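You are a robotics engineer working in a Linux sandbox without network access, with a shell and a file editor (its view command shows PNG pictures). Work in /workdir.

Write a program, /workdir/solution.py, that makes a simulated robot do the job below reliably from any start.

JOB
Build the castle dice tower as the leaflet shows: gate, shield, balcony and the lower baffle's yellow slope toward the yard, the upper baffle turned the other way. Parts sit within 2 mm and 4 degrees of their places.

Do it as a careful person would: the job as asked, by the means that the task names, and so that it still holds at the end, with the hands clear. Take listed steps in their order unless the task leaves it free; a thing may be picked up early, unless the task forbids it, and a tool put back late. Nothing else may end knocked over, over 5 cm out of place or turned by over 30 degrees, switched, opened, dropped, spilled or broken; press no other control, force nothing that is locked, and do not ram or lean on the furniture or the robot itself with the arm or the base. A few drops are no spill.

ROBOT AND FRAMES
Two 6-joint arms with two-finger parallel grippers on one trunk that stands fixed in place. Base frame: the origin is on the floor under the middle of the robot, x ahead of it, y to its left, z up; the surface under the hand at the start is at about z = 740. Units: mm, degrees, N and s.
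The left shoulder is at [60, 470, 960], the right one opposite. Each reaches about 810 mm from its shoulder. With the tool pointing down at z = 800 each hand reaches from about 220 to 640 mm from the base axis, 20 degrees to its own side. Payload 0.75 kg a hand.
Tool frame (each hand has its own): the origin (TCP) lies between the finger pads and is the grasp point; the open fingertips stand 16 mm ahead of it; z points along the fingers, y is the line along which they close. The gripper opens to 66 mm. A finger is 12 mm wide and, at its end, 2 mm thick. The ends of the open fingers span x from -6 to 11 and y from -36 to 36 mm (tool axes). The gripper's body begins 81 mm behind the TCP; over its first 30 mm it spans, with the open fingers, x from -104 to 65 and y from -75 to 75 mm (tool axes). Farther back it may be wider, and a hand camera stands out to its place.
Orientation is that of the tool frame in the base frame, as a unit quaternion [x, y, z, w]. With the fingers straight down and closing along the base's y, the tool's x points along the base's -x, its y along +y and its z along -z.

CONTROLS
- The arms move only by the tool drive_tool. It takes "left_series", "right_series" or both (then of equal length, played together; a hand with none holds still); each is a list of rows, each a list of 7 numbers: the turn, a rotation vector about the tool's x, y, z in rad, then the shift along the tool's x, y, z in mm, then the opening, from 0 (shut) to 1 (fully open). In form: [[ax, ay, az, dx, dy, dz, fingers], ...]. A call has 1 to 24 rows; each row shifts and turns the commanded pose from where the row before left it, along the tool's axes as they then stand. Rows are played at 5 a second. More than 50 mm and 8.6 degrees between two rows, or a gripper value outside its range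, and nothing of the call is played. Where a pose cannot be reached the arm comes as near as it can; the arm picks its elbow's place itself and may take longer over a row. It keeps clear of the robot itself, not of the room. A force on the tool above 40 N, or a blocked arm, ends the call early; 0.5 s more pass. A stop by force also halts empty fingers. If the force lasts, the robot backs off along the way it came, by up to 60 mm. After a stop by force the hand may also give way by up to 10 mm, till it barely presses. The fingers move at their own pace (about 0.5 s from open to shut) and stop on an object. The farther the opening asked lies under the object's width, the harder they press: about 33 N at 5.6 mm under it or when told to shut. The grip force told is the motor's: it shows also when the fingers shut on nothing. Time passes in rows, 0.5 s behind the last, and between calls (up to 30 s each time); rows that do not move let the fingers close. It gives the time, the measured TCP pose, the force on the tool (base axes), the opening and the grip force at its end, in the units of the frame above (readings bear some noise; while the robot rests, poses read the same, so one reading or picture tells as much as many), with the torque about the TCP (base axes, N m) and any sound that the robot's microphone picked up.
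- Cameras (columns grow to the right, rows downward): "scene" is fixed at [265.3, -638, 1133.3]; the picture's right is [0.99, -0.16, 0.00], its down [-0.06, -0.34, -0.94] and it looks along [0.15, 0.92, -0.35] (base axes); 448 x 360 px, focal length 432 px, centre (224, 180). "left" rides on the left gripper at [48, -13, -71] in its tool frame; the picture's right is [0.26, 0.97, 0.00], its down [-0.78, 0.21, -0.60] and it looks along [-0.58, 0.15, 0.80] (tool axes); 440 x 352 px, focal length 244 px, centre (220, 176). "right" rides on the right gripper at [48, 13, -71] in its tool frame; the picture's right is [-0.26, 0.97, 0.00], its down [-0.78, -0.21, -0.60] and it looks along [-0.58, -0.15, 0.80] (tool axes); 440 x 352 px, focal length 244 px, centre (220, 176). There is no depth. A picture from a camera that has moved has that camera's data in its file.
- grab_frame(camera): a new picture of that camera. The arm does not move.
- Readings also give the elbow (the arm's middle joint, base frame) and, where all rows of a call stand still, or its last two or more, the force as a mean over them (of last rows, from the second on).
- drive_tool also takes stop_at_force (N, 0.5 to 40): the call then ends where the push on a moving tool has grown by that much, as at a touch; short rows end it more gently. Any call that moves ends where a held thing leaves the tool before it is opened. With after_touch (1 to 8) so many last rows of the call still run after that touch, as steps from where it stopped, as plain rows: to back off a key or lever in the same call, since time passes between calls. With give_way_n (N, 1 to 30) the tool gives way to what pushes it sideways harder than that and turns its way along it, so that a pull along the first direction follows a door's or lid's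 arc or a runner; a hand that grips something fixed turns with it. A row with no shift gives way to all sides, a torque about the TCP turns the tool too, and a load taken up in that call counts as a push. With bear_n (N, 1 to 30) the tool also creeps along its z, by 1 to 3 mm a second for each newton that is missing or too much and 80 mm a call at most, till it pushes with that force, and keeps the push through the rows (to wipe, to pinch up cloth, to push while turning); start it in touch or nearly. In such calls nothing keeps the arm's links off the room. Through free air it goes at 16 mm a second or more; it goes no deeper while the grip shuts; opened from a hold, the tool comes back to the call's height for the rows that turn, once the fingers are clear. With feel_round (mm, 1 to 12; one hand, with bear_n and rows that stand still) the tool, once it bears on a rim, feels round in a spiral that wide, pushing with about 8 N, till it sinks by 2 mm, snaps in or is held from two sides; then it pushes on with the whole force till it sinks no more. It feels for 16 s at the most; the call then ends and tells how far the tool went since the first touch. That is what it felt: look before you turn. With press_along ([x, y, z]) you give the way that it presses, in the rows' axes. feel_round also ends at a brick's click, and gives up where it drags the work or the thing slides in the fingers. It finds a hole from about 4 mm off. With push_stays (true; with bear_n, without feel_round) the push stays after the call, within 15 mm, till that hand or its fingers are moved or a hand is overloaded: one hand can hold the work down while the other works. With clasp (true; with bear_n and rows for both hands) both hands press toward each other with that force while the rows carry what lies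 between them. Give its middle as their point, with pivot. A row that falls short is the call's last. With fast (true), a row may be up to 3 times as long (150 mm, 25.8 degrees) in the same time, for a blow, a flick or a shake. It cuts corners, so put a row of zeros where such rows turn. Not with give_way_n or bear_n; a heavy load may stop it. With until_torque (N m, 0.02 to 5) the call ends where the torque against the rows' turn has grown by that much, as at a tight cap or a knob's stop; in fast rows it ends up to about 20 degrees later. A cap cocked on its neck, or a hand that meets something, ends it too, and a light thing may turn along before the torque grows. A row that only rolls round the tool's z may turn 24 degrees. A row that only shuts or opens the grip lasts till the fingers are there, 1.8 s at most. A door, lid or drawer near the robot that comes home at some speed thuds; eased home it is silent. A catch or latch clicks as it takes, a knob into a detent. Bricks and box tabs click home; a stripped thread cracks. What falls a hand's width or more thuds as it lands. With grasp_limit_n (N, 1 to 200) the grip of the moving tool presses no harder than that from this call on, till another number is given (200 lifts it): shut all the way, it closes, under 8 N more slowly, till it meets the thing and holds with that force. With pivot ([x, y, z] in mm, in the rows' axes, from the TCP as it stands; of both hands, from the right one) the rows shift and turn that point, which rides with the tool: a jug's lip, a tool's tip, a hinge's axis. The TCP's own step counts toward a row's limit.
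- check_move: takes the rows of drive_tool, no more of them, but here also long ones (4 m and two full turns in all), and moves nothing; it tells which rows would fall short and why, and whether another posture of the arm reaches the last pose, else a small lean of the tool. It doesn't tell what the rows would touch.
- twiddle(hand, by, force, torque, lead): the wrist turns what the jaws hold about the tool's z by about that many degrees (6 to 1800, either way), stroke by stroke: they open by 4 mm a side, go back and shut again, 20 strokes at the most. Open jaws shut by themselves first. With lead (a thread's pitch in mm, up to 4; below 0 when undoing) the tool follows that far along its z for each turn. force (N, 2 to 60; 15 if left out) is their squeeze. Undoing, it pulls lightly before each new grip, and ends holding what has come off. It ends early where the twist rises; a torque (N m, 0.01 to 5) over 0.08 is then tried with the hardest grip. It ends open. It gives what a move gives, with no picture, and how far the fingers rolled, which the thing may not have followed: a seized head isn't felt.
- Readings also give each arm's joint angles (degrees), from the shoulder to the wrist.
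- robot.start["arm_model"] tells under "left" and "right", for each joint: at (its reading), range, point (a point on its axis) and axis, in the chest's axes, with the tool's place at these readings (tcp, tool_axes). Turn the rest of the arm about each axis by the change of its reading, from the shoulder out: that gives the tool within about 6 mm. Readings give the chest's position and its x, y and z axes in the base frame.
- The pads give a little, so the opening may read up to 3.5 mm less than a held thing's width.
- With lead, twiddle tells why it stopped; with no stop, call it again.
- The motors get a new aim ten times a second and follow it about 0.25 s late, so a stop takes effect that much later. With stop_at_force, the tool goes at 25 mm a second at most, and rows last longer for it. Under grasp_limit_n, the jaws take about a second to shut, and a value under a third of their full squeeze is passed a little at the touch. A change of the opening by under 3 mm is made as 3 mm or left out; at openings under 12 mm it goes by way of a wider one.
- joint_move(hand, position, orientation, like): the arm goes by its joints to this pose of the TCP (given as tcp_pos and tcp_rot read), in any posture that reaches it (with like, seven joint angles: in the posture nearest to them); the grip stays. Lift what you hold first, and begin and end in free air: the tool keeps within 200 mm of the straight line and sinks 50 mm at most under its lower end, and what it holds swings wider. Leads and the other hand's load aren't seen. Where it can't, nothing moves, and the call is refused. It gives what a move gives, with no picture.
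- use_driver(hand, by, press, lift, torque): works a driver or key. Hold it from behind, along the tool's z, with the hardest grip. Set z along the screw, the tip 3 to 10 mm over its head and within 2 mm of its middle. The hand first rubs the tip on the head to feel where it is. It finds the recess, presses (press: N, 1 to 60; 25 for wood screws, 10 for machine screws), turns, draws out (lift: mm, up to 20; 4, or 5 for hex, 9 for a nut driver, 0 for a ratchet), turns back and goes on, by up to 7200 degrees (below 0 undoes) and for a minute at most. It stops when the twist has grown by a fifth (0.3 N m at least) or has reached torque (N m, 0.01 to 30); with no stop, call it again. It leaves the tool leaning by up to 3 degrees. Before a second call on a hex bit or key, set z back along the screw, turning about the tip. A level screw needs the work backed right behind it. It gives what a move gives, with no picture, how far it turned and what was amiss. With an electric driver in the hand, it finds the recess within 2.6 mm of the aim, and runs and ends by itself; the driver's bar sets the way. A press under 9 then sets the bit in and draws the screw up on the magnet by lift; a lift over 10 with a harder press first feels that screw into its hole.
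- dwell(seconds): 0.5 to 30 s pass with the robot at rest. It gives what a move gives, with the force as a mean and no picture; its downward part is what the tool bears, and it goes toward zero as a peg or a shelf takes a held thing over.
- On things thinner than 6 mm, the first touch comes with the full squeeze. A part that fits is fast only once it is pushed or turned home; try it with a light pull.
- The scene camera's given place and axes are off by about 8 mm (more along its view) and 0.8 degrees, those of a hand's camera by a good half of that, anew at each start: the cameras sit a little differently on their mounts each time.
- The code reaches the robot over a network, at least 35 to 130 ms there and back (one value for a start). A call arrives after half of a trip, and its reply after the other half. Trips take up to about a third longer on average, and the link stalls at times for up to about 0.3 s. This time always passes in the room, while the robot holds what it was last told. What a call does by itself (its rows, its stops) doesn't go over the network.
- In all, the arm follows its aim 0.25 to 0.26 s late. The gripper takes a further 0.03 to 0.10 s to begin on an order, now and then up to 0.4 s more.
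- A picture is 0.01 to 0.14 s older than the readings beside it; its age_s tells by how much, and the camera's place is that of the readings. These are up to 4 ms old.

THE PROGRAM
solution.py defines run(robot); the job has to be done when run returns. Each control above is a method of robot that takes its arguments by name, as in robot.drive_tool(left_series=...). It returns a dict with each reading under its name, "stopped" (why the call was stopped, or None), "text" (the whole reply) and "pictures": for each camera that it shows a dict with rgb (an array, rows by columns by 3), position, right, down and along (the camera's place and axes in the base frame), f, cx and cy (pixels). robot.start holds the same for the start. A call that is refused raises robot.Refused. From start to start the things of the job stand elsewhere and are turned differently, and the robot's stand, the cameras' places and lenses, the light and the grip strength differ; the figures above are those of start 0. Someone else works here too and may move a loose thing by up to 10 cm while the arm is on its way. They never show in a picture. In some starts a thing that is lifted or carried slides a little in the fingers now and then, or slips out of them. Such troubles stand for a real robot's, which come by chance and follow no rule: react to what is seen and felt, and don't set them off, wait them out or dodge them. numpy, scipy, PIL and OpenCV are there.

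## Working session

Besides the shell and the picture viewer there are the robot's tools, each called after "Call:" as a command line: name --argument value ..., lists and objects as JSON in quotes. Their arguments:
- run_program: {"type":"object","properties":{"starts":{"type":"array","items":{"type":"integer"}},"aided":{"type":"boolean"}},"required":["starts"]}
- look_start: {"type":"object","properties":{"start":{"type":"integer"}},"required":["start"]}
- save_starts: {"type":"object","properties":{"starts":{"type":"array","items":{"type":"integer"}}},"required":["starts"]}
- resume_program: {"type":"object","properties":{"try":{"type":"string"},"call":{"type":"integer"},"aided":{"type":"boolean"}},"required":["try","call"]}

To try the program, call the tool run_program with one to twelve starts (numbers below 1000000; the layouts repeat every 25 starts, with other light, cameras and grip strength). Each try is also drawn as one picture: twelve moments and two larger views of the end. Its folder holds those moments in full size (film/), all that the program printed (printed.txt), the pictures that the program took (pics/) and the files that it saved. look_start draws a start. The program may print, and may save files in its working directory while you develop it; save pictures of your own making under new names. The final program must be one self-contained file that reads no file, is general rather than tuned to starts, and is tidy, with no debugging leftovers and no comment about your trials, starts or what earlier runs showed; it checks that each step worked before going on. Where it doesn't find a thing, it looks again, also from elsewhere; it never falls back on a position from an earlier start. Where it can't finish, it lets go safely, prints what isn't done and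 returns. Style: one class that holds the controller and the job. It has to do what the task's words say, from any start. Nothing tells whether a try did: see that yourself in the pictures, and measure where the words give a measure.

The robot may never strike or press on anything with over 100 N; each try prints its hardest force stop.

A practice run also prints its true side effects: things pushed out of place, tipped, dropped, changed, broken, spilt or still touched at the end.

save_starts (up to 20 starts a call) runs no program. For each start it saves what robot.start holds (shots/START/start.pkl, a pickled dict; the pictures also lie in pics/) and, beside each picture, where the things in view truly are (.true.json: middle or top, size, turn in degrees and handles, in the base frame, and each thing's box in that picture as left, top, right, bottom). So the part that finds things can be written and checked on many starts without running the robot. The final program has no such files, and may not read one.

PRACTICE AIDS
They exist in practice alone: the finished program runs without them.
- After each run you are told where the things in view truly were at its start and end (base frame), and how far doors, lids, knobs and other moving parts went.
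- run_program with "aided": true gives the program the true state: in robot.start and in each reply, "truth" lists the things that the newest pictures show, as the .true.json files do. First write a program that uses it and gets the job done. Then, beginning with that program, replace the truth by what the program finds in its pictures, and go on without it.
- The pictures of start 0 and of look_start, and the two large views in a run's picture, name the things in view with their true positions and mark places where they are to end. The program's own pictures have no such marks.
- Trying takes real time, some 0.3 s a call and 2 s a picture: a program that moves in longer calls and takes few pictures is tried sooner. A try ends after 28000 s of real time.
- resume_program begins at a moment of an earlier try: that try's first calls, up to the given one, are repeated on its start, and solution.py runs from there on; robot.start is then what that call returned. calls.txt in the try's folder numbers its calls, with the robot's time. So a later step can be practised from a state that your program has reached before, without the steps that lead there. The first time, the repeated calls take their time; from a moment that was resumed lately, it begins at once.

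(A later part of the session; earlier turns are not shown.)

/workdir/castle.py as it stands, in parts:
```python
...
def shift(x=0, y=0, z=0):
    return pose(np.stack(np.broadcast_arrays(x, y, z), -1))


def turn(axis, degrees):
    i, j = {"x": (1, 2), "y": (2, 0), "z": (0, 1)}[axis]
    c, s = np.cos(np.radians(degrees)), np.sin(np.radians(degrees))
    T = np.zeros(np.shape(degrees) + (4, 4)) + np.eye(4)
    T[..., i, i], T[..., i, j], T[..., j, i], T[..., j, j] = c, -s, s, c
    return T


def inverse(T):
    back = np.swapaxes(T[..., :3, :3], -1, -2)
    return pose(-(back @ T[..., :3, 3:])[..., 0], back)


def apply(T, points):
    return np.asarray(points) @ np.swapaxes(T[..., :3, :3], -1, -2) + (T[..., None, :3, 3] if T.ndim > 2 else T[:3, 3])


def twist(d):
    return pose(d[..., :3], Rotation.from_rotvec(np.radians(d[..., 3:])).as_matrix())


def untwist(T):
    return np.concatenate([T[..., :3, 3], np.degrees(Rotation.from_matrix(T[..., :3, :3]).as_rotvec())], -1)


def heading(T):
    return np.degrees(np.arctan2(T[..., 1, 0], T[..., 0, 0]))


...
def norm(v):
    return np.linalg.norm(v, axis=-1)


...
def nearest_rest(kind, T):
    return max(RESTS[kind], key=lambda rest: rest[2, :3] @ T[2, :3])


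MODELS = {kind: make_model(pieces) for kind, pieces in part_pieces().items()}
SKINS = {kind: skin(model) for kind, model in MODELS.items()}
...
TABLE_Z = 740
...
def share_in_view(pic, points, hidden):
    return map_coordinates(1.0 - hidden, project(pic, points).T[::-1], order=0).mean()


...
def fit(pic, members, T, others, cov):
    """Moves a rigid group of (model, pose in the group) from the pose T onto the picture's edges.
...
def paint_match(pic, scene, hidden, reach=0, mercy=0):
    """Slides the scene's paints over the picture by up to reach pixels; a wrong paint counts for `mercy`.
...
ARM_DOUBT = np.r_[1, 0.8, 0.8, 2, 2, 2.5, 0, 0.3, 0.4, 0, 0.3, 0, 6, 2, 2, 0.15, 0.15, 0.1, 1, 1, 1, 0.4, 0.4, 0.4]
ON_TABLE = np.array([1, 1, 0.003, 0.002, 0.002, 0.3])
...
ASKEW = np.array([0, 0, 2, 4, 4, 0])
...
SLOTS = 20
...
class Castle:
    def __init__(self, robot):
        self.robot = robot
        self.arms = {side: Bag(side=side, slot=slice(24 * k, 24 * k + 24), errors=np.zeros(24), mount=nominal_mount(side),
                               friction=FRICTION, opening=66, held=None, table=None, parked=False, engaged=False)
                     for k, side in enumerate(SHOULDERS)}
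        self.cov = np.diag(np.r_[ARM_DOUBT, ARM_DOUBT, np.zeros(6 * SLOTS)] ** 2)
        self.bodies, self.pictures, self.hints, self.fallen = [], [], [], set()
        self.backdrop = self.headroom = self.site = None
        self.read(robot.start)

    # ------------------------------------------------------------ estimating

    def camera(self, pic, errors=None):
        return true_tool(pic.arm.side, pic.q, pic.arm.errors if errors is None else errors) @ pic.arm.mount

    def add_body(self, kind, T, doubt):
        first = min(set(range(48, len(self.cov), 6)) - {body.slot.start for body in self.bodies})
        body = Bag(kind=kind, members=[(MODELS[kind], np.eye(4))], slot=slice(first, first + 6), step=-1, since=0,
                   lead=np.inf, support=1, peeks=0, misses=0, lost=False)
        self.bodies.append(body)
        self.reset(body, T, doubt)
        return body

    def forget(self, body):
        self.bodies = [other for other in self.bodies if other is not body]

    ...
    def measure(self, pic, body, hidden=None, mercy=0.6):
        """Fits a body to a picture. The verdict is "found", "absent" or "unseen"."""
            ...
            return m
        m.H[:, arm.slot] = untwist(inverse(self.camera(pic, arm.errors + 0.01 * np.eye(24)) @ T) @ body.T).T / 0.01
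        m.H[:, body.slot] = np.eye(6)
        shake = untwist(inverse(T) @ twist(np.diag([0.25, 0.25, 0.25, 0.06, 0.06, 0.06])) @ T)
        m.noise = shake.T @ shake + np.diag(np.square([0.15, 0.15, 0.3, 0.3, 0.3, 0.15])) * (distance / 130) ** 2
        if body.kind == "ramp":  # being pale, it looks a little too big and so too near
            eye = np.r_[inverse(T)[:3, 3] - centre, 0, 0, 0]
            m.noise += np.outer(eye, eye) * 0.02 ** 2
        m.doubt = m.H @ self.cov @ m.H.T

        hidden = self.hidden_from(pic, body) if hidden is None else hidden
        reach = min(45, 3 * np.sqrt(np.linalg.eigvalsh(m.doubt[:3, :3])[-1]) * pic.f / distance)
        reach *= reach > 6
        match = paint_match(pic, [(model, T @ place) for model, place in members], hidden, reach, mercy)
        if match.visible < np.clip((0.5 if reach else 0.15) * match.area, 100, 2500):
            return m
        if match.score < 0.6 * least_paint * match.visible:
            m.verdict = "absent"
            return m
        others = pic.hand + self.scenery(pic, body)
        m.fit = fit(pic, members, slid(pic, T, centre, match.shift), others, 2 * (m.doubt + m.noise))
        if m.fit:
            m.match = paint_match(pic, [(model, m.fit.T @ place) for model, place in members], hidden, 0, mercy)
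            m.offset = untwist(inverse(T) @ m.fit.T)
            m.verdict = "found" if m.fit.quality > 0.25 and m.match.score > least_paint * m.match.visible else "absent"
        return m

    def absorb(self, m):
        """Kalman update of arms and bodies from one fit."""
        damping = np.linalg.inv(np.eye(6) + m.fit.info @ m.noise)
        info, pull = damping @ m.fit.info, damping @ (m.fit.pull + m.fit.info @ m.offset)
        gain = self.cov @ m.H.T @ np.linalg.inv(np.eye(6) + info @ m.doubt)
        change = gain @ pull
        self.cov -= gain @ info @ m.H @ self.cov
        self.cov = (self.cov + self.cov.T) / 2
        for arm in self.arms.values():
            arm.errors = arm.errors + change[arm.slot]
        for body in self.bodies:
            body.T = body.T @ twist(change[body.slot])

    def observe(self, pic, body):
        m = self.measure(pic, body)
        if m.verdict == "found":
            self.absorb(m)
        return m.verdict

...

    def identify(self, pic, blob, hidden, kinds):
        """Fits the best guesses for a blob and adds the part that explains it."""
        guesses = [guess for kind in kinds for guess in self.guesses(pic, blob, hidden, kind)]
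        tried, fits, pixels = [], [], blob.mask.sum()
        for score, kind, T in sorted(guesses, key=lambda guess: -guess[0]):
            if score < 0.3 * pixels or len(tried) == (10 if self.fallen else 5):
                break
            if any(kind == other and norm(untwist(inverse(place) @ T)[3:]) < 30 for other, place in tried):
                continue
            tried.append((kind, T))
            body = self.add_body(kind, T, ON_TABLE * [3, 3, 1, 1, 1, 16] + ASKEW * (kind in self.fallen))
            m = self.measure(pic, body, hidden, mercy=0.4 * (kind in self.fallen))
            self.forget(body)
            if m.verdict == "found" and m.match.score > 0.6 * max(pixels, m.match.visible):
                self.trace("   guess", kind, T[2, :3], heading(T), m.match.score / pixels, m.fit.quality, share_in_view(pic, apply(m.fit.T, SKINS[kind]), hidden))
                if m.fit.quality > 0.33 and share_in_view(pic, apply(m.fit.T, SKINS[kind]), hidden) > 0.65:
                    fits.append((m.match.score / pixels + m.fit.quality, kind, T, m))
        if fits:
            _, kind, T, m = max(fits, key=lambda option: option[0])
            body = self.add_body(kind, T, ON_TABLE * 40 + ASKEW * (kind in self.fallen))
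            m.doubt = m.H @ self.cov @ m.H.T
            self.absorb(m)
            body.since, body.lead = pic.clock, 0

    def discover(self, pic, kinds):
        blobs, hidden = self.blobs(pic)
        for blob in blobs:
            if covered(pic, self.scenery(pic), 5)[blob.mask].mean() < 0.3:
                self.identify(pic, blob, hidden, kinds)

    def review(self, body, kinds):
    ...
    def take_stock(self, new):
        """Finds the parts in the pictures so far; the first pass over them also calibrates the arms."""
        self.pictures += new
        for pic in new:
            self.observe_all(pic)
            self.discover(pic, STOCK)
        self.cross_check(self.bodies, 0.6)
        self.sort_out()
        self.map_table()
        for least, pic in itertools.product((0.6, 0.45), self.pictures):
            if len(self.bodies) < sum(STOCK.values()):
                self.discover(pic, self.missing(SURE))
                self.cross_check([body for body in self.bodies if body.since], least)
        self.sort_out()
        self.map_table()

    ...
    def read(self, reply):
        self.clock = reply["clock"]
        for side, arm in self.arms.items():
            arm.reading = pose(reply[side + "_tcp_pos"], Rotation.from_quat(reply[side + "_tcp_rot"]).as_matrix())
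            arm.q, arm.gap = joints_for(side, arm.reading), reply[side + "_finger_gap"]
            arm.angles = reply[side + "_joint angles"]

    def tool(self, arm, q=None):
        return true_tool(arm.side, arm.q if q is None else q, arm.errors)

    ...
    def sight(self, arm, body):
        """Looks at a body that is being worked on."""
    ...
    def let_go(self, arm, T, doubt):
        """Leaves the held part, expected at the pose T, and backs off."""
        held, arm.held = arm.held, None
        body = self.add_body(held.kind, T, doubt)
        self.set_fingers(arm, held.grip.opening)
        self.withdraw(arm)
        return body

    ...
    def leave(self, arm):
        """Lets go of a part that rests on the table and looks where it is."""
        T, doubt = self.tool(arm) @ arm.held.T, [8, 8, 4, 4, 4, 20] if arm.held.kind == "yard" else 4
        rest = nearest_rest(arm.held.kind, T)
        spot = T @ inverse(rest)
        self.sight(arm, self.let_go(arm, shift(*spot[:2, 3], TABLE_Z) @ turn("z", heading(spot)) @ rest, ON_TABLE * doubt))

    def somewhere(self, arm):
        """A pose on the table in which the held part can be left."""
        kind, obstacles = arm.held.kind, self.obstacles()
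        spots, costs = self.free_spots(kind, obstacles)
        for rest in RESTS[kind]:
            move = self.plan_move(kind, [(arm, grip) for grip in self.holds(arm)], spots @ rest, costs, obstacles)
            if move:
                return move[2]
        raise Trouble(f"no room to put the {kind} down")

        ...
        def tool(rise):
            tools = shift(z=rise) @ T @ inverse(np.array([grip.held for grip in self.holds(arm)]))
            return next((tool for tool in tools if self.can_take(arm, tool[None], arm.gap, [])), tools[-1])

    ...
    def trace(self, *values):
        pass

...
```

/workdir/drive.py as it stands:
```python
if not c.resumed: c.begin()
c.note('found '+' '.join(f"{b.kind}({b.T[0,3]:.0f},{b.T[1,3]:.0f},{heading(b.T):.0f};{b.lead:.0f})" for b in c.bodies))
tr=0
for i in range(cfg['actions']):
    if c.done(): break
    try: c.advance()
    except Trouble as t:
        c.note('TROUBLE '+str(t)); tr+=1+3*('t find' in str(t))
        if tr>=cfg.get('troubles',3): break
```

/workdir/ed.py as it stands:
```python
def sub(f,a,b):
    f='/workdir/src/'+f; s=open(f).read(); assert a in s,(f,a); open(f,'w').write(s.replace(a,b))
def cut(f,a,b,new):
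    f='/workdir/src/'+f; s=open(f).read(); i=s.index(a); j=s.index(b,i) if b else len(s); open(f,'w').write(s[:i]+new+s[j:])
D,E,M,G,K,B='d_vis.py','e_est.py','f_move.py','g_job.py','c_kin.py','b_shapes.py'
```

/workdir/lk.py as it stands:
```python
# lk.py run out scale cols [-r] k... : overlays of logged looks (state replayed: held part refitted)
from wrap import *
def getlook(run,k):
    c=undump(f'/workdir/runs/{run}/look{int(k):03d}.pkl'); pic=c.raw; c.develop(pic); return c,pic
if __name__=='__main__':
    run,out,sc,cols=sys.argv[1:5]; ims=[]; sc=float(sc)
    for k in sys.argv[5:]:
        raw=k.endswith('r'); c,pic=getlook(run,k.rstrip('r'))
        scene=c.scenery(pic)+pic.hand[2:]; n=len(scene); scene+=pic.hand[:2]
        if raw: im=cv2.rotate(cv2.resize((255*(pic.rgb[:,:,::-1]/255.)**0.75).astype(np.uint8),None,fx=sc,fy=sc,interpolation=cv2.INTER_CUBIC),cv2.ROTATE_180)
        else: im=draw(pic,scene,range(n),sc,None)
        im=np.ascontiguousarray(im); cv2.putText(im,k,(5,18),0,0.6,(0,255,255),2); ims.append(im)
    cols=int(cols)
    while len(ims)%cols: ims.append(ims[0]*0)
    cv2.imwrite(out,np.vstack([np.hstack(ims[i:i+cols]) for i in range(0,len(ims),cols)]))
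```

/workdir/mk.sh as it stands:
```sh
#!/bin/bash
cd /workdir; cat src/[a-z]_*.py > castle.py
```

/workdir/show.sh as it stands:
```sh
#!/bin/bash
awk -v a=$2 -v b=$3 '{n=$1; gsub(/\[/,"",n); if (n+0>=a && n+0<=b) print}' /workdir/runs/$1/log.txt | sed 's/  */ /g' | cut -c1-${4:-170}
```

```bash
cd /workdir && (V=1 python t43.py 1 "[3,0]" 028_start34 | awk 'NR<=14 || /support/ || /sur ([2-9]|[1-9][0-9])/ || /res ([4-9]|[1-9][0-9])/' > tmp/a.txt & V=1 python t43.py 0.8 "[16]" 027_start30 | head -14 > tmp/b.txt; wait); cat tmp/a.txt tmp/b.txt
```

```text
10 turret [444. -92.] 0 sur 0.5 res 0.2 q0.53 p0.81 vis1.00 [ 0.9  1.3 -1.1 -0.6 -1.   1.6]
10 shield [456.  -5.] -72 sur 1.0 res 0.5 q0.58 p0.92 vis0.77 [ 4.3 -5.7  5.7  1.9  0.1 -0.1]
10 balcony [ 600. -191.] -132 sur 1.0 res 0.3 q0.56 p0.88 vis1.00 [ 3.9 -3.2  4.1  0.9  0.3  1. ]
10 crown [552.  17.] 156 sur 0.4 res 0.7 q0.50 p0.81 vis1.00 [-0.6 -2.6 -1.2 -0.6  0.6  0.5]
9 balcony [ 591. -191.] -131 sur 0.9 res 0.3 q0.59 p0.94 vis1.00 [-4.9 -2.3 -0.6  0.1 -0.2 -0.4]
9 turret [427. -91.] 1 sur 0.7 res 0.3 q0.58 p0.92 vis0.73 [-0.3  0.7  0.9  0.4  0.2  1.5]
13 shield [438. -12.] -71 sur 0.7 res 0.4 q0.55 p0.94 vis0.68 [-0.5 -2.3 -0.3 -0.  -0.3 -0.2]
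13 turret [426. -91.] 3 sur 0.3 res 0.2 q0.60 p0.90 vis0.35 [-0.   0.4 -0.2 -0.  -0.   1. ]
13 gate [414. 231.] 180 sur 0.2 res 0.8 q0.51 p0.89 vis1.00 [-1.3 -1.9 -0.1 -0.8  0.6 -1.7]
2 yard [548. 176.] 84 sur 0.7 res 0.2 q0.55 p0.91 vis0.82 [ 0.6 -7.5 -3.1  0.9 -1.1  3.5]
2 baffle [590. 293.] 168 sur 0.6 res 0.5 q0.50 p0.83 vis1.00 [ 0.1  1.2 -0.5 -0.3 -0.8 -1.8]
2 ramp [590. 427.] -156 sur 0.5 res 0.5 q0.63 p0.90 vis1.00 [ 2.8  1.1  2.9 -0.1  0.1  5.5]
2 baffle [731. 280.] -72 sur 1.1 res 1.6 q0.48 p0.79 vis1.00 [ 0.4  1.8 -1.3 -2.1  0.4  3.4]
12 balcony [ 591. -184.] -130 sur 0.2 res 0.2 q0.62 p0.93 vis1.00 [ 0.2  0.1  0.2 -0.1 -0.1  0.1]
0 gate [415. 234.] 178 sur 6.4 res 3.6 q0.30 p0.57 vis0.91 [-44.3  26.8  22.8  -0.4  -0.4  -0.5]
0 ramp [582. 444.] -151 sur 8.1 res 3.4 q0.62 p0.95 vis1.00 [ 35.6  15.5 -10.2  -0.8   0.2  -0.1]
0 yard [548. 173.] 92 sur 3.7 res 2.9 q0.52 p0.81 vis0.45 [-1.7  3.7 -7.   0.2 -1.3 -0.2]
1 baffle [567. 304.] 171 sur 2.9 res 2.6 q0.52 p0.90 vis1.00 [ 2.2  2.3 -2.1 -0.4 -0.3 -0.2]
6 yard [552. 176.] 93 sur 2.5 res 1.5 q0.54 p0.92 vis0.51 [ 0.8 -4.   0.9 -0.6  0.3  0.1]
028_start34 3 support 0.50 err 41 surprise [3.7 6.4 8.1] ['baffle', 'crown']
0 ramp [561. 406.] -120 sur 2.5 res 0.7 q0.61 p0.92 vis1.00 [ -6.1   3.9  -4.8  -2.1   1.4 -28.7]
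1 ramp [579. 404.] -147 sur 2.4 res 0.8 q0.60 p0.97 vis0.82 [-10.5 -16.7   4.5  -0.3  -0.1  -0.6]
2 yard [565. 153.] 96 sur 2.0 res 1.7 q0.55 p0.91 vis0.82 [ 4.  -0.   3.3 -0.4  0.8 -3.9]
10 shield [429. -36.] -74 sur 3.4 res 0.7 q0.57 p0.89 vis0.77 [-20.8   9.9   3.8  -0.1   0.3   2.4]
028_start34 0 support 0.78 err 20 surprise [2.4 2.5 3.4] 
5 yard [570. 205.] -72 sur 0.9 res 0.3 q0.59 p0.91 vis0.98 [ 0.2 -2.1  1.2  1.8  0.1  0.4]
5 crown [442.  21.] 12 sur 0.6 res 0.8 q0.58 p0.90 vis0.78 [-1.4 -0.5 -1.8 -0.1  0.4 -3.8]
5 baffle [600. 409.] 120 sur 1.1 res 0.5 q0.45 p0.88 vis0.70 [-0.2  1.7  2.5 -0.1 -0.1  7.5]
11 crown [440.  16.] 8 sur 5.5 res 3.3 q0.32 p0.93 vis1.00 [-20.3 -76.9 -16.3  -0.6  -2.8  -3.2]
11 turret [316. -55.] 0 sur 0.3 res 0.2 q0.57 p0.81 vis1.00 [ 1.2  1.1 -0.9  0.6 -0.1 -0.1]
11 balcony [507. -80.] 60 sur 1.7 res 1.7 q0.59 p0.93 vis0.81 [-4.8  3.4  5.2 -0.3 -2.4  3.1]
11 crown [424.  89.] 12 sur 1.7 res 1.7 q0.54 p0.87 vis0.71 [-3.1 -3.7  3.8  2.9 -0.2  0.8]
4 crown [411. -19.] 7 sur 3.0 res 1.3 q0.56 p0.89 vis0.93 [ 6.6 15.3 -3.9 -0.8 -0.1  0.1]
4 gate [267. 214.] -132 sur 0.6 res 1.0 q0.57 p0.94 vis1.00 [ 1.2  0.2  0.2  0.3 -0.7 -4.9]
4 ramp [305. 109.] 60 sur 0.6 res 0.9 q0.62 p0.88 vis1.00 [ 1.   2.1  3.2 -0.8 -0.   6.1]
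0 baffle [604. 362.] 124 sur 2.5 res 1.3 q0.52 p0.92 vis1.00 [ 3.3 -6.1  1.  -1.1 -0.3  0.2]
0 gate [272. 216.] -138 sur 2.6 res 1.3 q0.60 p0.93 vis0.81 [-3.6  1.2  3.5  0.1 -0.3 -0. ]
0 yard [543. 163.] -76 sur 0.8 res 0.8 q0.60 p0.82 vis1.00 [-0.8  0.6  0.9  0.4 -0.4  0.1]
0 ramp [304. 119.] 65 sur 1.2 res 1.0 q0.65 p0.91 vis0.25 [-2.8 -4.1 -2.7 -0.3 -0.1 -0. ]
```

```bash
cd /workdir && cat > t44.py <<'E'
# surprise of the updates in logged looks
from wrap import *
from lk import getlook
L=[]
for d in sorted(glob.glob('runs/033_start*'))[int(sys.argv[1])::2]:
  for f in sorted(glob.glob(d+'/look*.pkl')):
    c,pic=getlook(d[5:],f[-7:-4]); view=inverse(c.camera(pic))
    for b in sorted(c.bodies,key=lambda body: norm((view @ body.T)[:2, 3])):
        m=c.measure(pic,b)
        if m.verdict!='found': continue
        damping = np.linalg.inv(np.eye(6) + m.fit.info @ m.noise)
        info, pull = damping @ m.fit.info, damping @ (m.fit.pull + m.fit.info @ m.offset)
        w=np.linalg.solve(np.eye(6) + info @ m.doubt,pull); x=np.sqrt(w@m.doubt@w); L.append(x); r=m.offset-m.doubt@w; r=np.sqrt(r@info@r)
        if x>2.5 or r>5: print(d[5:],f[-7:-4],b.kind,len(b.members),'sur %.1f res %.1f q%.2f p%.2f vis%.2f'%(x,r,m.fit.quality,m.match.score/m.match.visible,m.match.visible/m.match.area),m.offset.round(1),flush=True)
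        c.absorb(m)
print(len(L),np.percentile(L,[50,90,99]))
E
python t44.py 0 > tmp/a.txt & python t44.py 1 > tmp/b.txt; wait; cat tmp/a.txt tmp/b.txt
```

```text
033_start134 094 yard 8 sur 3.1 res 2.6 q0.43 p0.90 vis0.88 [ 0.7  2.2 -0.   0.4 -0.3 -0.6]
033_start134 096 yard 8 sur 3.1 res 2.0 q0.44 p0.89 vis0.66 [ 1.9  0.6  0.2 -0.1 -0.5  1.5]
033_start58 077 yard 6 sur 2.7 res 3.0 q0.44 p0.73 vis0.58 [-0.4  1.4  0.7 -0.4 -0.4  0.6]
033_start58 079 yard 6 sur 3.1 res 4.5 q0.27 p0.65 vis0.52 [-0.6  3.9  2.1  0.   0.6  0.3]
033_start58 080 balcony 1 sur 2.8 res 0.6 q0.49 p0.93 vis0.87 [ 1.3 -4.6  0.1  0.1 -0.2 -0.6]
553 [0.6  1.26 2.23]
033_start51 001 shield 1 sur 3.2 res 2.1 q0.57 p0.96 vis1.00 [ 0.7 -1.3  2.9  0.3 -0.1  0.2]
033_start51 013 yard 1 sur 3.6 res 6.7 q0.37 p0.89 vis0.49 [ -0.7 -10.8   4.2   1.   -1.1   1.3]
033_start51 064 yard 7 sur 1.5 res 5.0 q0.39 p0.76 vis0.58 [-0.4 -0.3 -1.8 -0.6 -0.4 -0.4]
581 [0.53 1.2  1.81]
```

```bash
cd /workdir && python - <<'E'
from ed import *
cut(E,'        if m.fit:\n','        self.cov = (self.cov + self.cov.T) / 2','''        if not m.fit:
            return m
        m.match = paint_match(pic, [(model, m.fit.T @ place) for model, place in members], hidden, 0, mercy)
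        m.offset = untwist(inverse(T) @ m.fit.T)
        damping = np.linalg.inv(np.eye(6) + m.fit.info @ m.noise)
        m.info, m.pull = damping @ m.fit.info, damping @ (m.fit.pull + m.fit.info @ m.offset)
        strain = np.linalg.solve(np.eye(6) + m.info @ m.doubt, m.pull)
        likely = np.sqrt(strain @ m.doubt @ strain) < 2.5 + 5 * m.fit.quality
        m.verdict = "found" if likely and m.fit.quality > 0.25 and m.match.score > least_paint * m.match.visible else "absent"
        return m

    def absorb(self, m):
        """Kalman update of arms and bodies from one fit."""
        gain = self.cov @ m.H.T @ np.linalg.inv(np.eye(6) + m.info @ m.H @ self.cov @ m.H.T)
        change = gain @ m.pull
        self.cov -= gain @ m.info @ m.H @ self.cov
''')
sub(E,'            m.doubt = m.H @ self.cov @ m.H.T\n            self.absorb(m)','            self.absorb(m)')
sub(E,'''        self.pictures += new
        for pic in new:
''','''        self.start_afresh()
        self.pictures = new + self.pictures
        for pic in self.pictures:
''')
sub(E,' errors=np.zeros(24), mount',' mount')
sub(E,'''        self.cov = np.diag(np.r_[ARM_DOUBT, ARM_DOUBT, np.zeros(6 * SLOTS)] ** 2)
        self.bodies, self.pictures, self.hints, self.fallen = [], [], [], set()
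''','''        self.pictures, self.hints, self.fallen = [], [], set()
''')
sub(E,'''        self.read(robot.start)

    # ------------------------------------------------------------ estimating
''','''        self.start_afresh()
        self.read(robot.start)

    # ------------------------------------------------------------ estimating

    def start_afresh(self):
        self.bodies, self.cov = [], np.diag(np.r_[ARM_DOUBT, ARM_DOUBT, np.zeros(6 * SLOTS)] ** 2)
        for arm in self.arms.values():
            arm.errors = np.zeros(24)
''')
E
./mk.sh; python t43.py 1 "[3]+list(range(20,40))" 028_start34 > tmp/a.txt & python t43.py 0.8 "[16]+list(range(20,40))" 027_start30 > tmp/b.txt; wait; cat tmp/a.txt tmp/b.txt | awk '$4<0.75 || $6>15 || NR==1 || NR==22 || /\x27/'
```

```text
028_start34 3 support 0.79 err 12 surprise [1.8 1.8 3. ] 
028_start34 29 support 0.78 err 18 surprise [3.1 3.2 5.3] 
028_start34 37 support 0.46 err 59 surprise [4.6 4.7 5. ] ['shield']
028_start34 38 support 0.78 err 18 surprise [2.4 2.7 5.3] 
027_start30 16 support 0.81 err 4 surprise [1.6 1.7 1.7] 
```

```bash
cd /workdir; V=1 python t43.py 1 "[37,29]" 028_start34 | awk 'NR<=12 || /support/ || /sur ([2-9]|[1-9][0-9])/ || /res ([4-9]|[1-9][0-9])/'
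```

```text
3 gate [422. 228.] 168 sur 1.3 res 0.9 q0.55 p0.95 vis1.00 [-0.8  0.  -2.2 -1.2 -1.2  2.2]
3 yard [565. 152.] 84 sur 1.2 res 0.8 q0.55 p0.87 vis1.00 [-0.5 -3.4 -2.1 -0.3  0.2  3.5]
3 crown [531.  -6.] 156 sur 1.4 res 0.5 q0.50 p0.81 vis1.00 [-3.8 -0.4 -0.7 -0.4  0.6 -6. ]
3 ramp [596. 408.] -156 sur 1.2 res 0.4 q0.63 p0.92 vis0.90 [ 3.8 -0.4  1.6  0.   0.2  5.9]
10 crown [535.  -9.] 150 sur 3.5 res 2.2 q0.26 p0.92 vis0.81 [ 69.   -0.4 -29.5   1.    1.5   3.1]
10 turret [ 497. -100.] 0 sur 0.5 res 0.3 q0.48 p0.83 vis1.00 [-1.7 -0.8  2.  -0.6 -0.5  0.4]
10 balcony [ 675. -217.] -132 sur 4.7 res 2.9 q0.45 p0.91 vis1.00 [ 18.1 -15.   16.9   2.3   3.   -4.7]
12 turret [ 483. -100.] 0 sur 3.3 res 2.2 q0.53 p0.93 vis1.00 [-6.4 10.  -1.9  0.3 -0.8  3.2]
7 balcony [ 649. -214.] -136 sur 4.3 res 2.3 q0.52 p0.95 vis1.00 [-2.2  9.1 11.8  0.9  4.   0.9]
1 ramp [582. 385.] -153 sur 5.0 res 1.4 q0.59 p0.97 vis0.82 [  7.2 -21.5   4.1  -0.1  -0.3   0.2]
1 yard [532. 135.] 89 sur 3.3 res 1.7 q0.57 p0.94 vis0.46 [-1.   4.5  4.7 -0.1  0.9  0.4]
1 gate [393. 200.] 172 sur 1.9 res 1.2 q0.59 p0.95 vis0.33 [ 1.5  1.7  1.4  0.1  0.  -0.2]
6 crown [505. -15.] 152 sur 2.0 res 1.2 q0.53 p0.87 vis1.00 [-2.3  2.  -0.4  0.1  0.5  1. ]
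9 balcony [ 659. -213.] -133 sur 4.6 res 2.2 q0.52 p0.94 vis1.00 [ 9.4 -3.6  4.5  0.6  1.5 -0.3]
028_start34 37 support 0.46 err 59 surprise [4.6 4.7 5. ] ['shield']
0 ramp [561. 406.] -120 sur 5.3 res 1.1 q0.61 p0.92 vis1.00 [ -6.1   3.9  -4.8  -2.1   1.4 -28.7]
3 ramp [586. 420.] -145 sur 3.1 res 1.0 q0.63 p0.97 vis0.90 [ -2.5 -10.5   2.6  -0.4   0.1  -0.5]
5 yard [568. 166.] 92 sur 2.8 res 1.5 q0.58 p0.94 vis1.00 [ 4.8 -1.2  2.1 -0.6  1.3 -0.4]
5 baffle [580. 287.] 169 sur 3.2 res 1.5 q0.50 p0.95 vis0.81 [-1.7 -6.3  1.6  0.8 -0.1  1.2]
028_start34 29 support 0.78 err 18 surprise [3.1 3.2 5.3] 
```

```bash
cd /workdir && python - <<'E'
from ed import *
sub(E,'''        likely = np.sqrt(strain @ m.doubt @ strain) < 2.5 + 5 * m.fit.quality
        m.verdict = "found" if likely and m.fit.quality > 0.25 and m.match''','''        likely = m.fit.quality > max(0.25 + reach / 350, np.sqrt(strain @ m.doubt @ strain) / 5 - 0.5)
        m.verdict = "found" if likely and m.match''')
sub(E,'ON_TABLE * 40 + ASKEW','ON_TABLE * [60, 60, 40, 40, 40, 200] + ASKEW')
sub(E,'ON_TABLE * [3, 3, 1, 1, 1, 16] + ASKEW','ON_TABLE * [3, 3, 1, 1, 1, 20] + ASKEW')
E
./mk.sh; R=$(ls runs | grep -E "^0(27|33)_"); A=$(echo "$R" | awk 'NR%2'); B=$(echo "$R" | awk 'NR%2==0')
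(python t43.py 1 "[3,37,29]" 028_start34; python t43.py 1 "range(5)" $A) > tmp/a.txt & (python t43.py 0.8 "[16]" 027_start30; python t43.py 1 "range(5)" $B) > tmp/b.txt; wait; cat tmp/a.txt tmp/b.txt | wc -l; cat tmp/a.txt tmp/b.txt | awk '$4<0.65 || $6>15 || NR<=3 || /\x27/'
```

```text
74
028_start34 3 support 0.79 err 10 surprise [1.6 1.7 2.6] 
028_start34 37 support 0.78 err 9 surprise [2.2 2.2 2.6] 
028_start34 29 support 0.78 err 20 surprise [3.6 3.6 4.5] 
027_start31 1 support 0.65 err 17 surprise [2.6 3.1 3.4] 
033_start134 0 support 0.71 err 26 surprise [2.9 3.4 4.5] 
033_start134 1 support 0.71 err 19 surprise [3.2 4.7 5. ] 
033_start134 4 support 0.71 err 29 surprise [5.  5.1 5.5] 
033_start57 0 support 0.73 err 16 surprise [2.1 4.7 4.8] 
033_start60 0 support 0.72 err 16 surprise [2.7 3.  4.8] 
033_start60 1 support 0.72 err 18 surprise [3.7 3.9 4.6] 
```

```bash
cd /workdir; (V=1 python t43.py 1 "[0,4]" 033_start134 > tmp/a.txt & V=1 python t43.py 1 "[0]" 033_start57 033_start60 > tmp/b.txt; wait); cat tmp/a.txt tmp/b.txt | awk 'NR<=8 || /support/ || /sur ([2-9]|[1-9][0-9])/ || /res ([4-9]|[1-9][0-9])/'
```

```text
0 ramp [567. 406.] -120 sur 4.5 res 0.7 q0.61 p0.80 vis1.00 [ -5.7   3.1  -4.   -1.8   2.  -29.1]
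0 baffle [577. 270.] 168 sur 1.0 res 0.6 q0.48 p0.76 vis1.00 [-4.4  1.5 -3.4 -0.  -0.9 -3.3]
1 ramp [580. 398.] -149 sur 2.5 res 0.7 q0.63 p0.95 vis0.78 [-11.6 -18.5   4.   -0.4   0.2  -0.5]
1 baffle [581. 275.] 169 sur 1.9 res 1.1 q0.56 p0.89 vis1.00 [ 2.3 -4.2  2.1  1.2  0.3  0.9]
1 baffle [728. 279.] -60 sur 0.6 res 0.7 q0.52 p0.77 vis1.00 [-0.2 -0.5  0.  -0.5 -0.7 -3.2]
2 baffle [727. 278.] -63 sur 1.2 res 0.8 q0.54 p0.92 vis1.00 [-1.1 -1.3 -1.5 -0.9 -0.7 -0.4]
2 baffle [583. 277.] 170 sur 1.0 res 0.6 q0.53 p0.92 vis1.00 [ 0.7 -1.   0.7 -0.2  0.1  0.3]
2 ramp [574. 411.] -146 sur 1.7 res 1.2 q0.66 p0.94 vis1.00 [ 1.8 -1.1 -0.5  0.3 -0.  -0.3]
2 yard [560. 149.] 96 sur 2.3 res 1.5 q0.59 p0.88 vis0.86 [ 3.3 -2.1  3.3  0.4  0.3 -4.9]
7 balcony [ 572. -223.] -134 sur 2.9 res 1.8 q0.55 p0.84 vis1.00 [-38.8   0.6  11.    2.5   0.3   2.2]
9 balcony [ 579. -219.] -133 sur 3.4 res 1.3 q0.60 p0.92 vis1.00 [-11.7  -2.9  -1.    1.2  -0.9   0.1]
13 gate [426. 214.] 175 sur 2.3 res 1.9 q0.54 p0.89 vis1.00 [-3.6  1.6 -1.6 -0.4  1.3 -0.2]
033_start134 0 support 0.71 err 26 surprise [2.9 3.4 4.5] 
1 ramp [582. 428.] -120 sur 4.7 res 0.7 q0.63 p0.90 vis0.78 [  3.3  -1.8   5.3  -1.3   1.  -30. ]
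1 baffle [724. 275.] -36 sur 5.0 res 0.4 q0.52 p0.77 vis1.00 [ -1.    2.7   0.2   0.3   0.1 -31. ]
0 baffle [583. 288.] 166 sur 2.4 res 0.8 q0.48 p0.89 vis1.00 [-2.  18.3 -0.1 -0.2 -1.2 -0.4]
2 baffle [747. 282.] -62 sur 5.1 res 1.9 q0.53 p0.93 vis1.00 [-13.2  -1.2  -2.6   0.2  -0.1  -0.1]
2 baffle [588. 273.] 170 sur 2.3 res 1.4 q0.53 p0.92 vis1.00 [ 3.2  0.8 -0.  -0.2  0.4  0.3]
6 shield [437. -10.] -71 sur 5.5 res 1.5 q0.61 p0.89 vis1.00 [ 18.6 -13.8  -0.3   0.7  -1.1  -2.9]
6 yard [564. 160.] 92 sur 2.4 res 1.4 q0.61 p0.88 vis0.65 [ 0.8 -3.2  1.8 -0.4  0.1 -0.1]
033_start134 4 support 0.71 err 29 surprise [5.  5.1 5.5] 
0 baffle [557. 383.] 36 sur 2.1 res 1.1 q0.50 p0.78 vis1.00 [ 5.2 -5.4 -6.3 -2.2  2.5 -4.1]
4 ramp [ 351. -100.] -36 sur 4.8 res 1.3 q0.54 p0.76 vis1.00 [10.5 -5.7 -4.8 -0.8  0.2 28.9]
6 baffle [621. -76.] -132 sur 4.7 res 1.5 q0.51 p0.73 vis1.00 [-1.   0.8 -0.9 -1.6 -0.3 28.3]
033_start57 0 support 0.73 err 16 surprise [2.1 4.7 4.8] 
1 baffle [506. 129.] 96 sur 4.8 res 1.0 q0.48 p0.80 vis0.85 [  2.5  -2.   -0.5  -1.2   0.1 -28.6]
2 baffle [485. 260.] 140 sur 2.4 res 1.1 q0.40 p0.93 vis0.98 [ 1.1 -3.3 -0.7  0.3 -0.6 -0.2]
2 baffle [521. 128.] 69 sur 3.0 res 1.1 q0.45 p0.92 vis0.94 [ 9.5  4.6  1.6 -0.9  0.3 -0.7]
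10 crown [629. -65.] -5 sur 2.7 res 1.5 q0.48 p0.74 vis1.00 [ 9.1  7.4  4.4 -1.1  0.3 -0. ]
11 gate [349.  28.] 143 sur 2.5 res 0.8 q0.54 p0.90 vis1.00 [-5.1 -4.5  0.1 -0.1  0.4 -0.2]
033_start60 0 support 0.72 err 16 surprise [2.7 3.  4.8] 
```

```bash
cd /workdir && python - <<'E'
from ed import *
cut(E,'    def identify(self','    def discover(self','''    def identify(self, pic, blob, hidden, kinds):
        """Fits the best guesses for a blob and adds the part that explains it."""
        def try_out(kind, T):
            body = self.add_body(kind, T, ON_TABLE * [3, 3, 1, 1, 1, 18] + ASKEW * (kind in self.fallen))
            m = self.measure(pic, body, hidden, mercy=0.4 * (kind in self.fallen))
            self.forget(body)
            return m

        guesses = [guess for kind in kinds for guess in self.guesses(pic, blob, hidden, kind)]
        tried, fits, pixels = [], [], blob.mask.sum()
        for score, kind, T in sorted(guesses, key=lambda guess: -guess[0]):
            if score < 0.3 * pixels or len(tried) == (10 if self.fallen else 5):
                break
            if any(kind == other and norm(untwist(inverse(place) @ T)[3:]) < 30 for other, place in tried):
                continue
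            tried.append((kind, T))
            m = try_out(kind, T)
            if (m.verdict == "found" and m.fit.quality > 0.33 and m.match.score > 0.6 * max(pixels, m.match.visible)
                    and share_in_view(pic, apply(m.fit.T, SKINS[kind]), hidden) > 0.65):
                self.trace("   guess", kind, T[2, :3], heading(T), m.match.score / pixels, m.fit.quality)
                fits.append((m.match.score / pixels + m.fit.quality, kind, on_table(kind, T @ twist(m.offset))))
        for _, kind, T in sorted(fits, key=lambda option: -option[0]):
            m = try_out(kind, T)
            if m.verdict == "found":
                body = self.add_body(kind, T, ON_TABLE * 50 + ASKEW * (kind in self.fallen))
                self.absorb(m)
                body.since, body.lead = pic.clock, 0
                return

''')
sub(B,'''MODELS = {kind''','''def on_table(kind, T):
    """The pose in which a part at about the pose T comes to rest."""
    rest = nearest_rest(kind, T)
    spot = T @ inverse(rest)
    return shift(*spot[:2, 3], TABLE_Z) @ turn("z", heading(spot)) @ rest


MODELS = {kind''')
cut(G,'        T, doubt = self.tool(arm) @ arm.held.T,','    def somewhere','''        doubt = [8, 8, 4, 4, 4, 20] if arm.held.kind == "yard" else 4
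        self.sight(arm, self.let_go(arm, on_table(arm.held.kind, self.tool(arm) @ arm.held.T), ON_TABLE * doubt))

''')
E
./mk.sh; R=$(ls runs | grep -E "^0(27|33)_"); A=$(echo "$R" | awk 'NR%2'); B=$(echo "$R" | awk 'NR%2==0')
(python t43.py 1 "[3,37,29]" 028_start34; python t43.py 1 "range(4)" $A) > tmp/a.txt 2>&1 & (python t43.py 1 "[4]" 033_start134; python t43.py 1 "range(4)" $B) > tmp/b.txt 2>&1; wait; cat tmp/a.txt tmp/b.txt | wc -l; cat tmp/a.txt tmp/b.txt | awk '$4<0.65 || $6>13 || NR<=3 || /\x27/'
```

```text
60
028_start34 3 support 0.79 err 10 surprise [1.5 1.7 2.7] 
028_start34 37 support 0.78 err 6 surprise [1.8 1.9 2.2] 
028_start34 29 support 0.79 err 11 surprise [2.1 2.2 2.2] 
033_start61 2 support 0.76 err 15 surprise [1.5 2.3 2.7] 
```

```bash
cd /workdir && ./show.sh 033_start61 128 190 | grep -v "baffle\|shield\|balcony\|crown\|turret" | cut -c1-140; python lk.py 033_start61 tmp/o.png 1.4 3 25 26 26r 29 34 35
```

```text
 [128 234s] look23 held 0.41 [ 0.15 -0.16 0.04 -0.56 -0.17 -0.04]
 [131 240s] look24 held 0.42 [-0.02 0. -0.09 0.1 0.07 -0. ]
 [131 240s] yard found 0.49 0.95 2306 [-0.13 1.09 0.33 0.21 0.57 -0.17]
 [134 245s] look25 held 0.42 [ 0.44 -0.02 2.17 0.65 -1.92 -0.29]
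 [134 245s] yard found 0.51 0.93 1991 [-0.05 -0.22 -0.34 0.22 0.37 -0.13]
 [138 252s] settle 4 [-0.71 -1.16 -3.1 -2.12 0.62 0.54] > [-0.05 1.05 -1.37 -1.05 0.3 0.17] 1.42
 [141 256s] settle 2 [-0.2 1.65 -0.67 0.25 -0.06 0.26] > [ 0.27 0.15 0.66 -0.04 -0.27 0.03] 0.58
 [143 259s] settle 1 [ 1.38 1.15 -0.36 0.17 -0.21 0.04] > [ 0.3 0.59 -0.26 -0.03 0.1 0.03] 0.52
 [146 264s] look26 held 0.45 [-1.01 0.07 -0.05 0.36 5.65 -0.17]
 [146 264s] yard found 0.4 0.88 2249 [-0.01 0.27 -0.11 0.18 -0. 0.14]
 [146 264s] standoff [-4.53 1.81 23.12 5.07 1.18 0.26]
 [146 264s] standoff [-4.53 1.81 23.12 5.07 1.18 0.26]
 [147 264s] look27 held 0.45 [-0.01 0.02 -0.01 0.07 -0.03 -0.03]
 [147 264s] yard found 0.41 0.89 2266 [-0.3 -0.05 -0.14 0.1 0.08 0.01]
 [147 264s] TRY gate
 [147 264s] standoff [-4.42 1.82 23.14 5.04 1.25 0.28]
 [150 269s] look28 held 0.43 [-0.02 -0.03 0.04 -0.15 -0.04 -0.02]
 [150 269s] yard found 0.48 0.95 1428 [ 0.03 -0.23 0.39 0.19 -0.59 0.29]
 [150 269s] settle 0 [-0.26 -0.04 1.08 -0.12 0.03 -0.22] > [-0.26 -0.04 1.08 -0.12 0.03 -0.22] 0.5
 [151 272s] settle 0 [ 0.7 1.13 -0.09 0.03 -0.12 0.22] > [ 0.7 1.13 -0.09 0.03 -0.12 0.22] 0.97
 [155 278s] settle 3 [ 1.31 1.9 0.16 0.3 -0.3 0.04] > [ 1.31 1.9 0.16 0.3 -0.3 0.04] 1.68
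 [158 283s] look29 held 0.43 [-0.96 0.08 0.07 0.05 4.43 -0.24]
 [158 283s] yard found 0.41 0.85 1679 [-0.26 0.48 0.22 0.41 -0.14 0.16]
 [158 283s] standoff [-5.3 1.25 23.18 3.8 0.88 0.32]
 [158 283s] standoff [-5.3 1.25 23.18 3.8 0.88 0.32]
 [159 283s] look30 held 0.43 [ 0. 0. -0.02 -0.03 0.02 -0.02]
 [159 283s] yard found 0.41 0.85 1684 [-0.05 0.1 0.27 0.49 -0.23 0.12]
 [159 283s] TRY gate
 [159 283s] standoff [-5.21 1.26 23.17 3.8 0.85 0.29]
 [162 288s] look31 held 0.44 [ 0.03 -0.03 0.05 -0.08 0.2 0.04]
 [162 288s] yard found 0.48 0.92 1137 [-0.03 -0.22 0.64 0.31 -0.36 0.03]
 [164 291s] settle 2 [-0.95 -0.14 2.04 0.11 0.03 -0.01] > [ 0.3 0.42 -0.32 0.27 -0.14 0.11] 0.55
 [165 293s] settle 0 [ 0.29 -0.61 -0.65 -0.06 -0.09 0.03] > [ 0.29 -0.61 -0.65 -0.06 -0.09 0.03] 0.7
 [167 296s] settle 1 [ 1.89 1.92 -1.01 0.11 -0.4 0.1 ] > [ 0.3 1.17 -0.38 0.02 -0.06 0.04] 0.91
 [170 301s] look32 held 0.42 [-0.99 0.03 -0.09 0.02 5.04 -0.23]
 [170 301s] yard found 0.38 0.86 1319 [-0.23 0.04 0.58 0.47 -0.26 0.16]
 [170 301s] standoff [-4.69 0.24 23.04 4.15 0.96 0.3 ]
 [170 301s] standoff [-4.69 0.24 23.04 4.15 0.96 0.3 ]
 [171 301s] look33 held 0.42 [ 0. -0. -0.04 0.12 0.01 -0.02]
 [171 301s] yard found 0.37 0.84 1345 [-0.1 -0.33 0.27 0.19 -0.13 -0.23]
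 [171 301s] TRY gate
 [171 301s] standoff [-4.81 0.43 23.07 4.16 1.07 0.43]
 [174 306s] look34 held 0.45 [-0.05 0. 0.15 -0.36 -0.08 0.09]
 [174 306s] yard found 0.44 0.93 974 [-0.03 -0.05 0.89 -0.21 -0.2 -0.02]
 [175 308s] settle 1 [-0.76 -0.58 2.38 -0.22 -0.39 0.07] > [ 0.56 0.7 0.63 -0.05 -0.58 0.09] 0.97
 [179 314s] settle 3 [ 0.24 1.34 -1.63 0.14 -0.14 -0.02] > [ 1.76 2.31 -1.38 0.34 -0.45 0.06] 2.36
 [180 316s] settle 0 [ 0.52 0.5 -0.41 0.11 -0.15 0.13] > [ 0.52 0.5 -0.41 0.11 -0.15 0.13] 0.62
 [183 320s] look35 held 0.44 [-0.02 -0.02 -0.03 0.03 0.04 -0.06]
 [183 320s] yard found 0.48 0.87 1530 [ 0.76 -0.77 -0.24 0.28 0.42 -0.48]
 [183 320s] standoff [ 1.09 2.32 12.65 0.12 -0.08 0.57]
 [185 324s] settle 1 [ 1.01 0.45 0.2 0.01 -0.02 0.17] > [ 0.54 0.45 0.18 -0.02 0.1 0.27] 0.78
 [186 326s] standoff [-0.51 0.07 0.49 0.15 -0. -0.09]
 [187 326s] look36 held 0.44 [ 0.03 -0.03 -0.15 0.01 0.52 -0.02]
 [187 326s] yard found 0.47 0.91 1740 [-0.43 -0.63 -0.66 -0.04 0.24 0.07]
 [187 326s] TRY gate
 [187 326s] standoff [-0.32 0.86 0.67 0.68 -0.01 -0.11]
 [190 331s] look37
 [190 331s] yard found 0.5 0.92 2313 [-0.21 0.46 -0.27 0.13 0.37 0.02]
 [190 331s] gate found 0.53 0.93 1843 [-0.39 0.92 0.61 -0.14 0.15 -0.11]
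 [190 331s] placed found [-0.19 0.49 0.58 -0.15 0.14 -0.13]
 [190 331s] standoff [-0.19 0.49 0.58 -0.15 0.14 -0.13]
```

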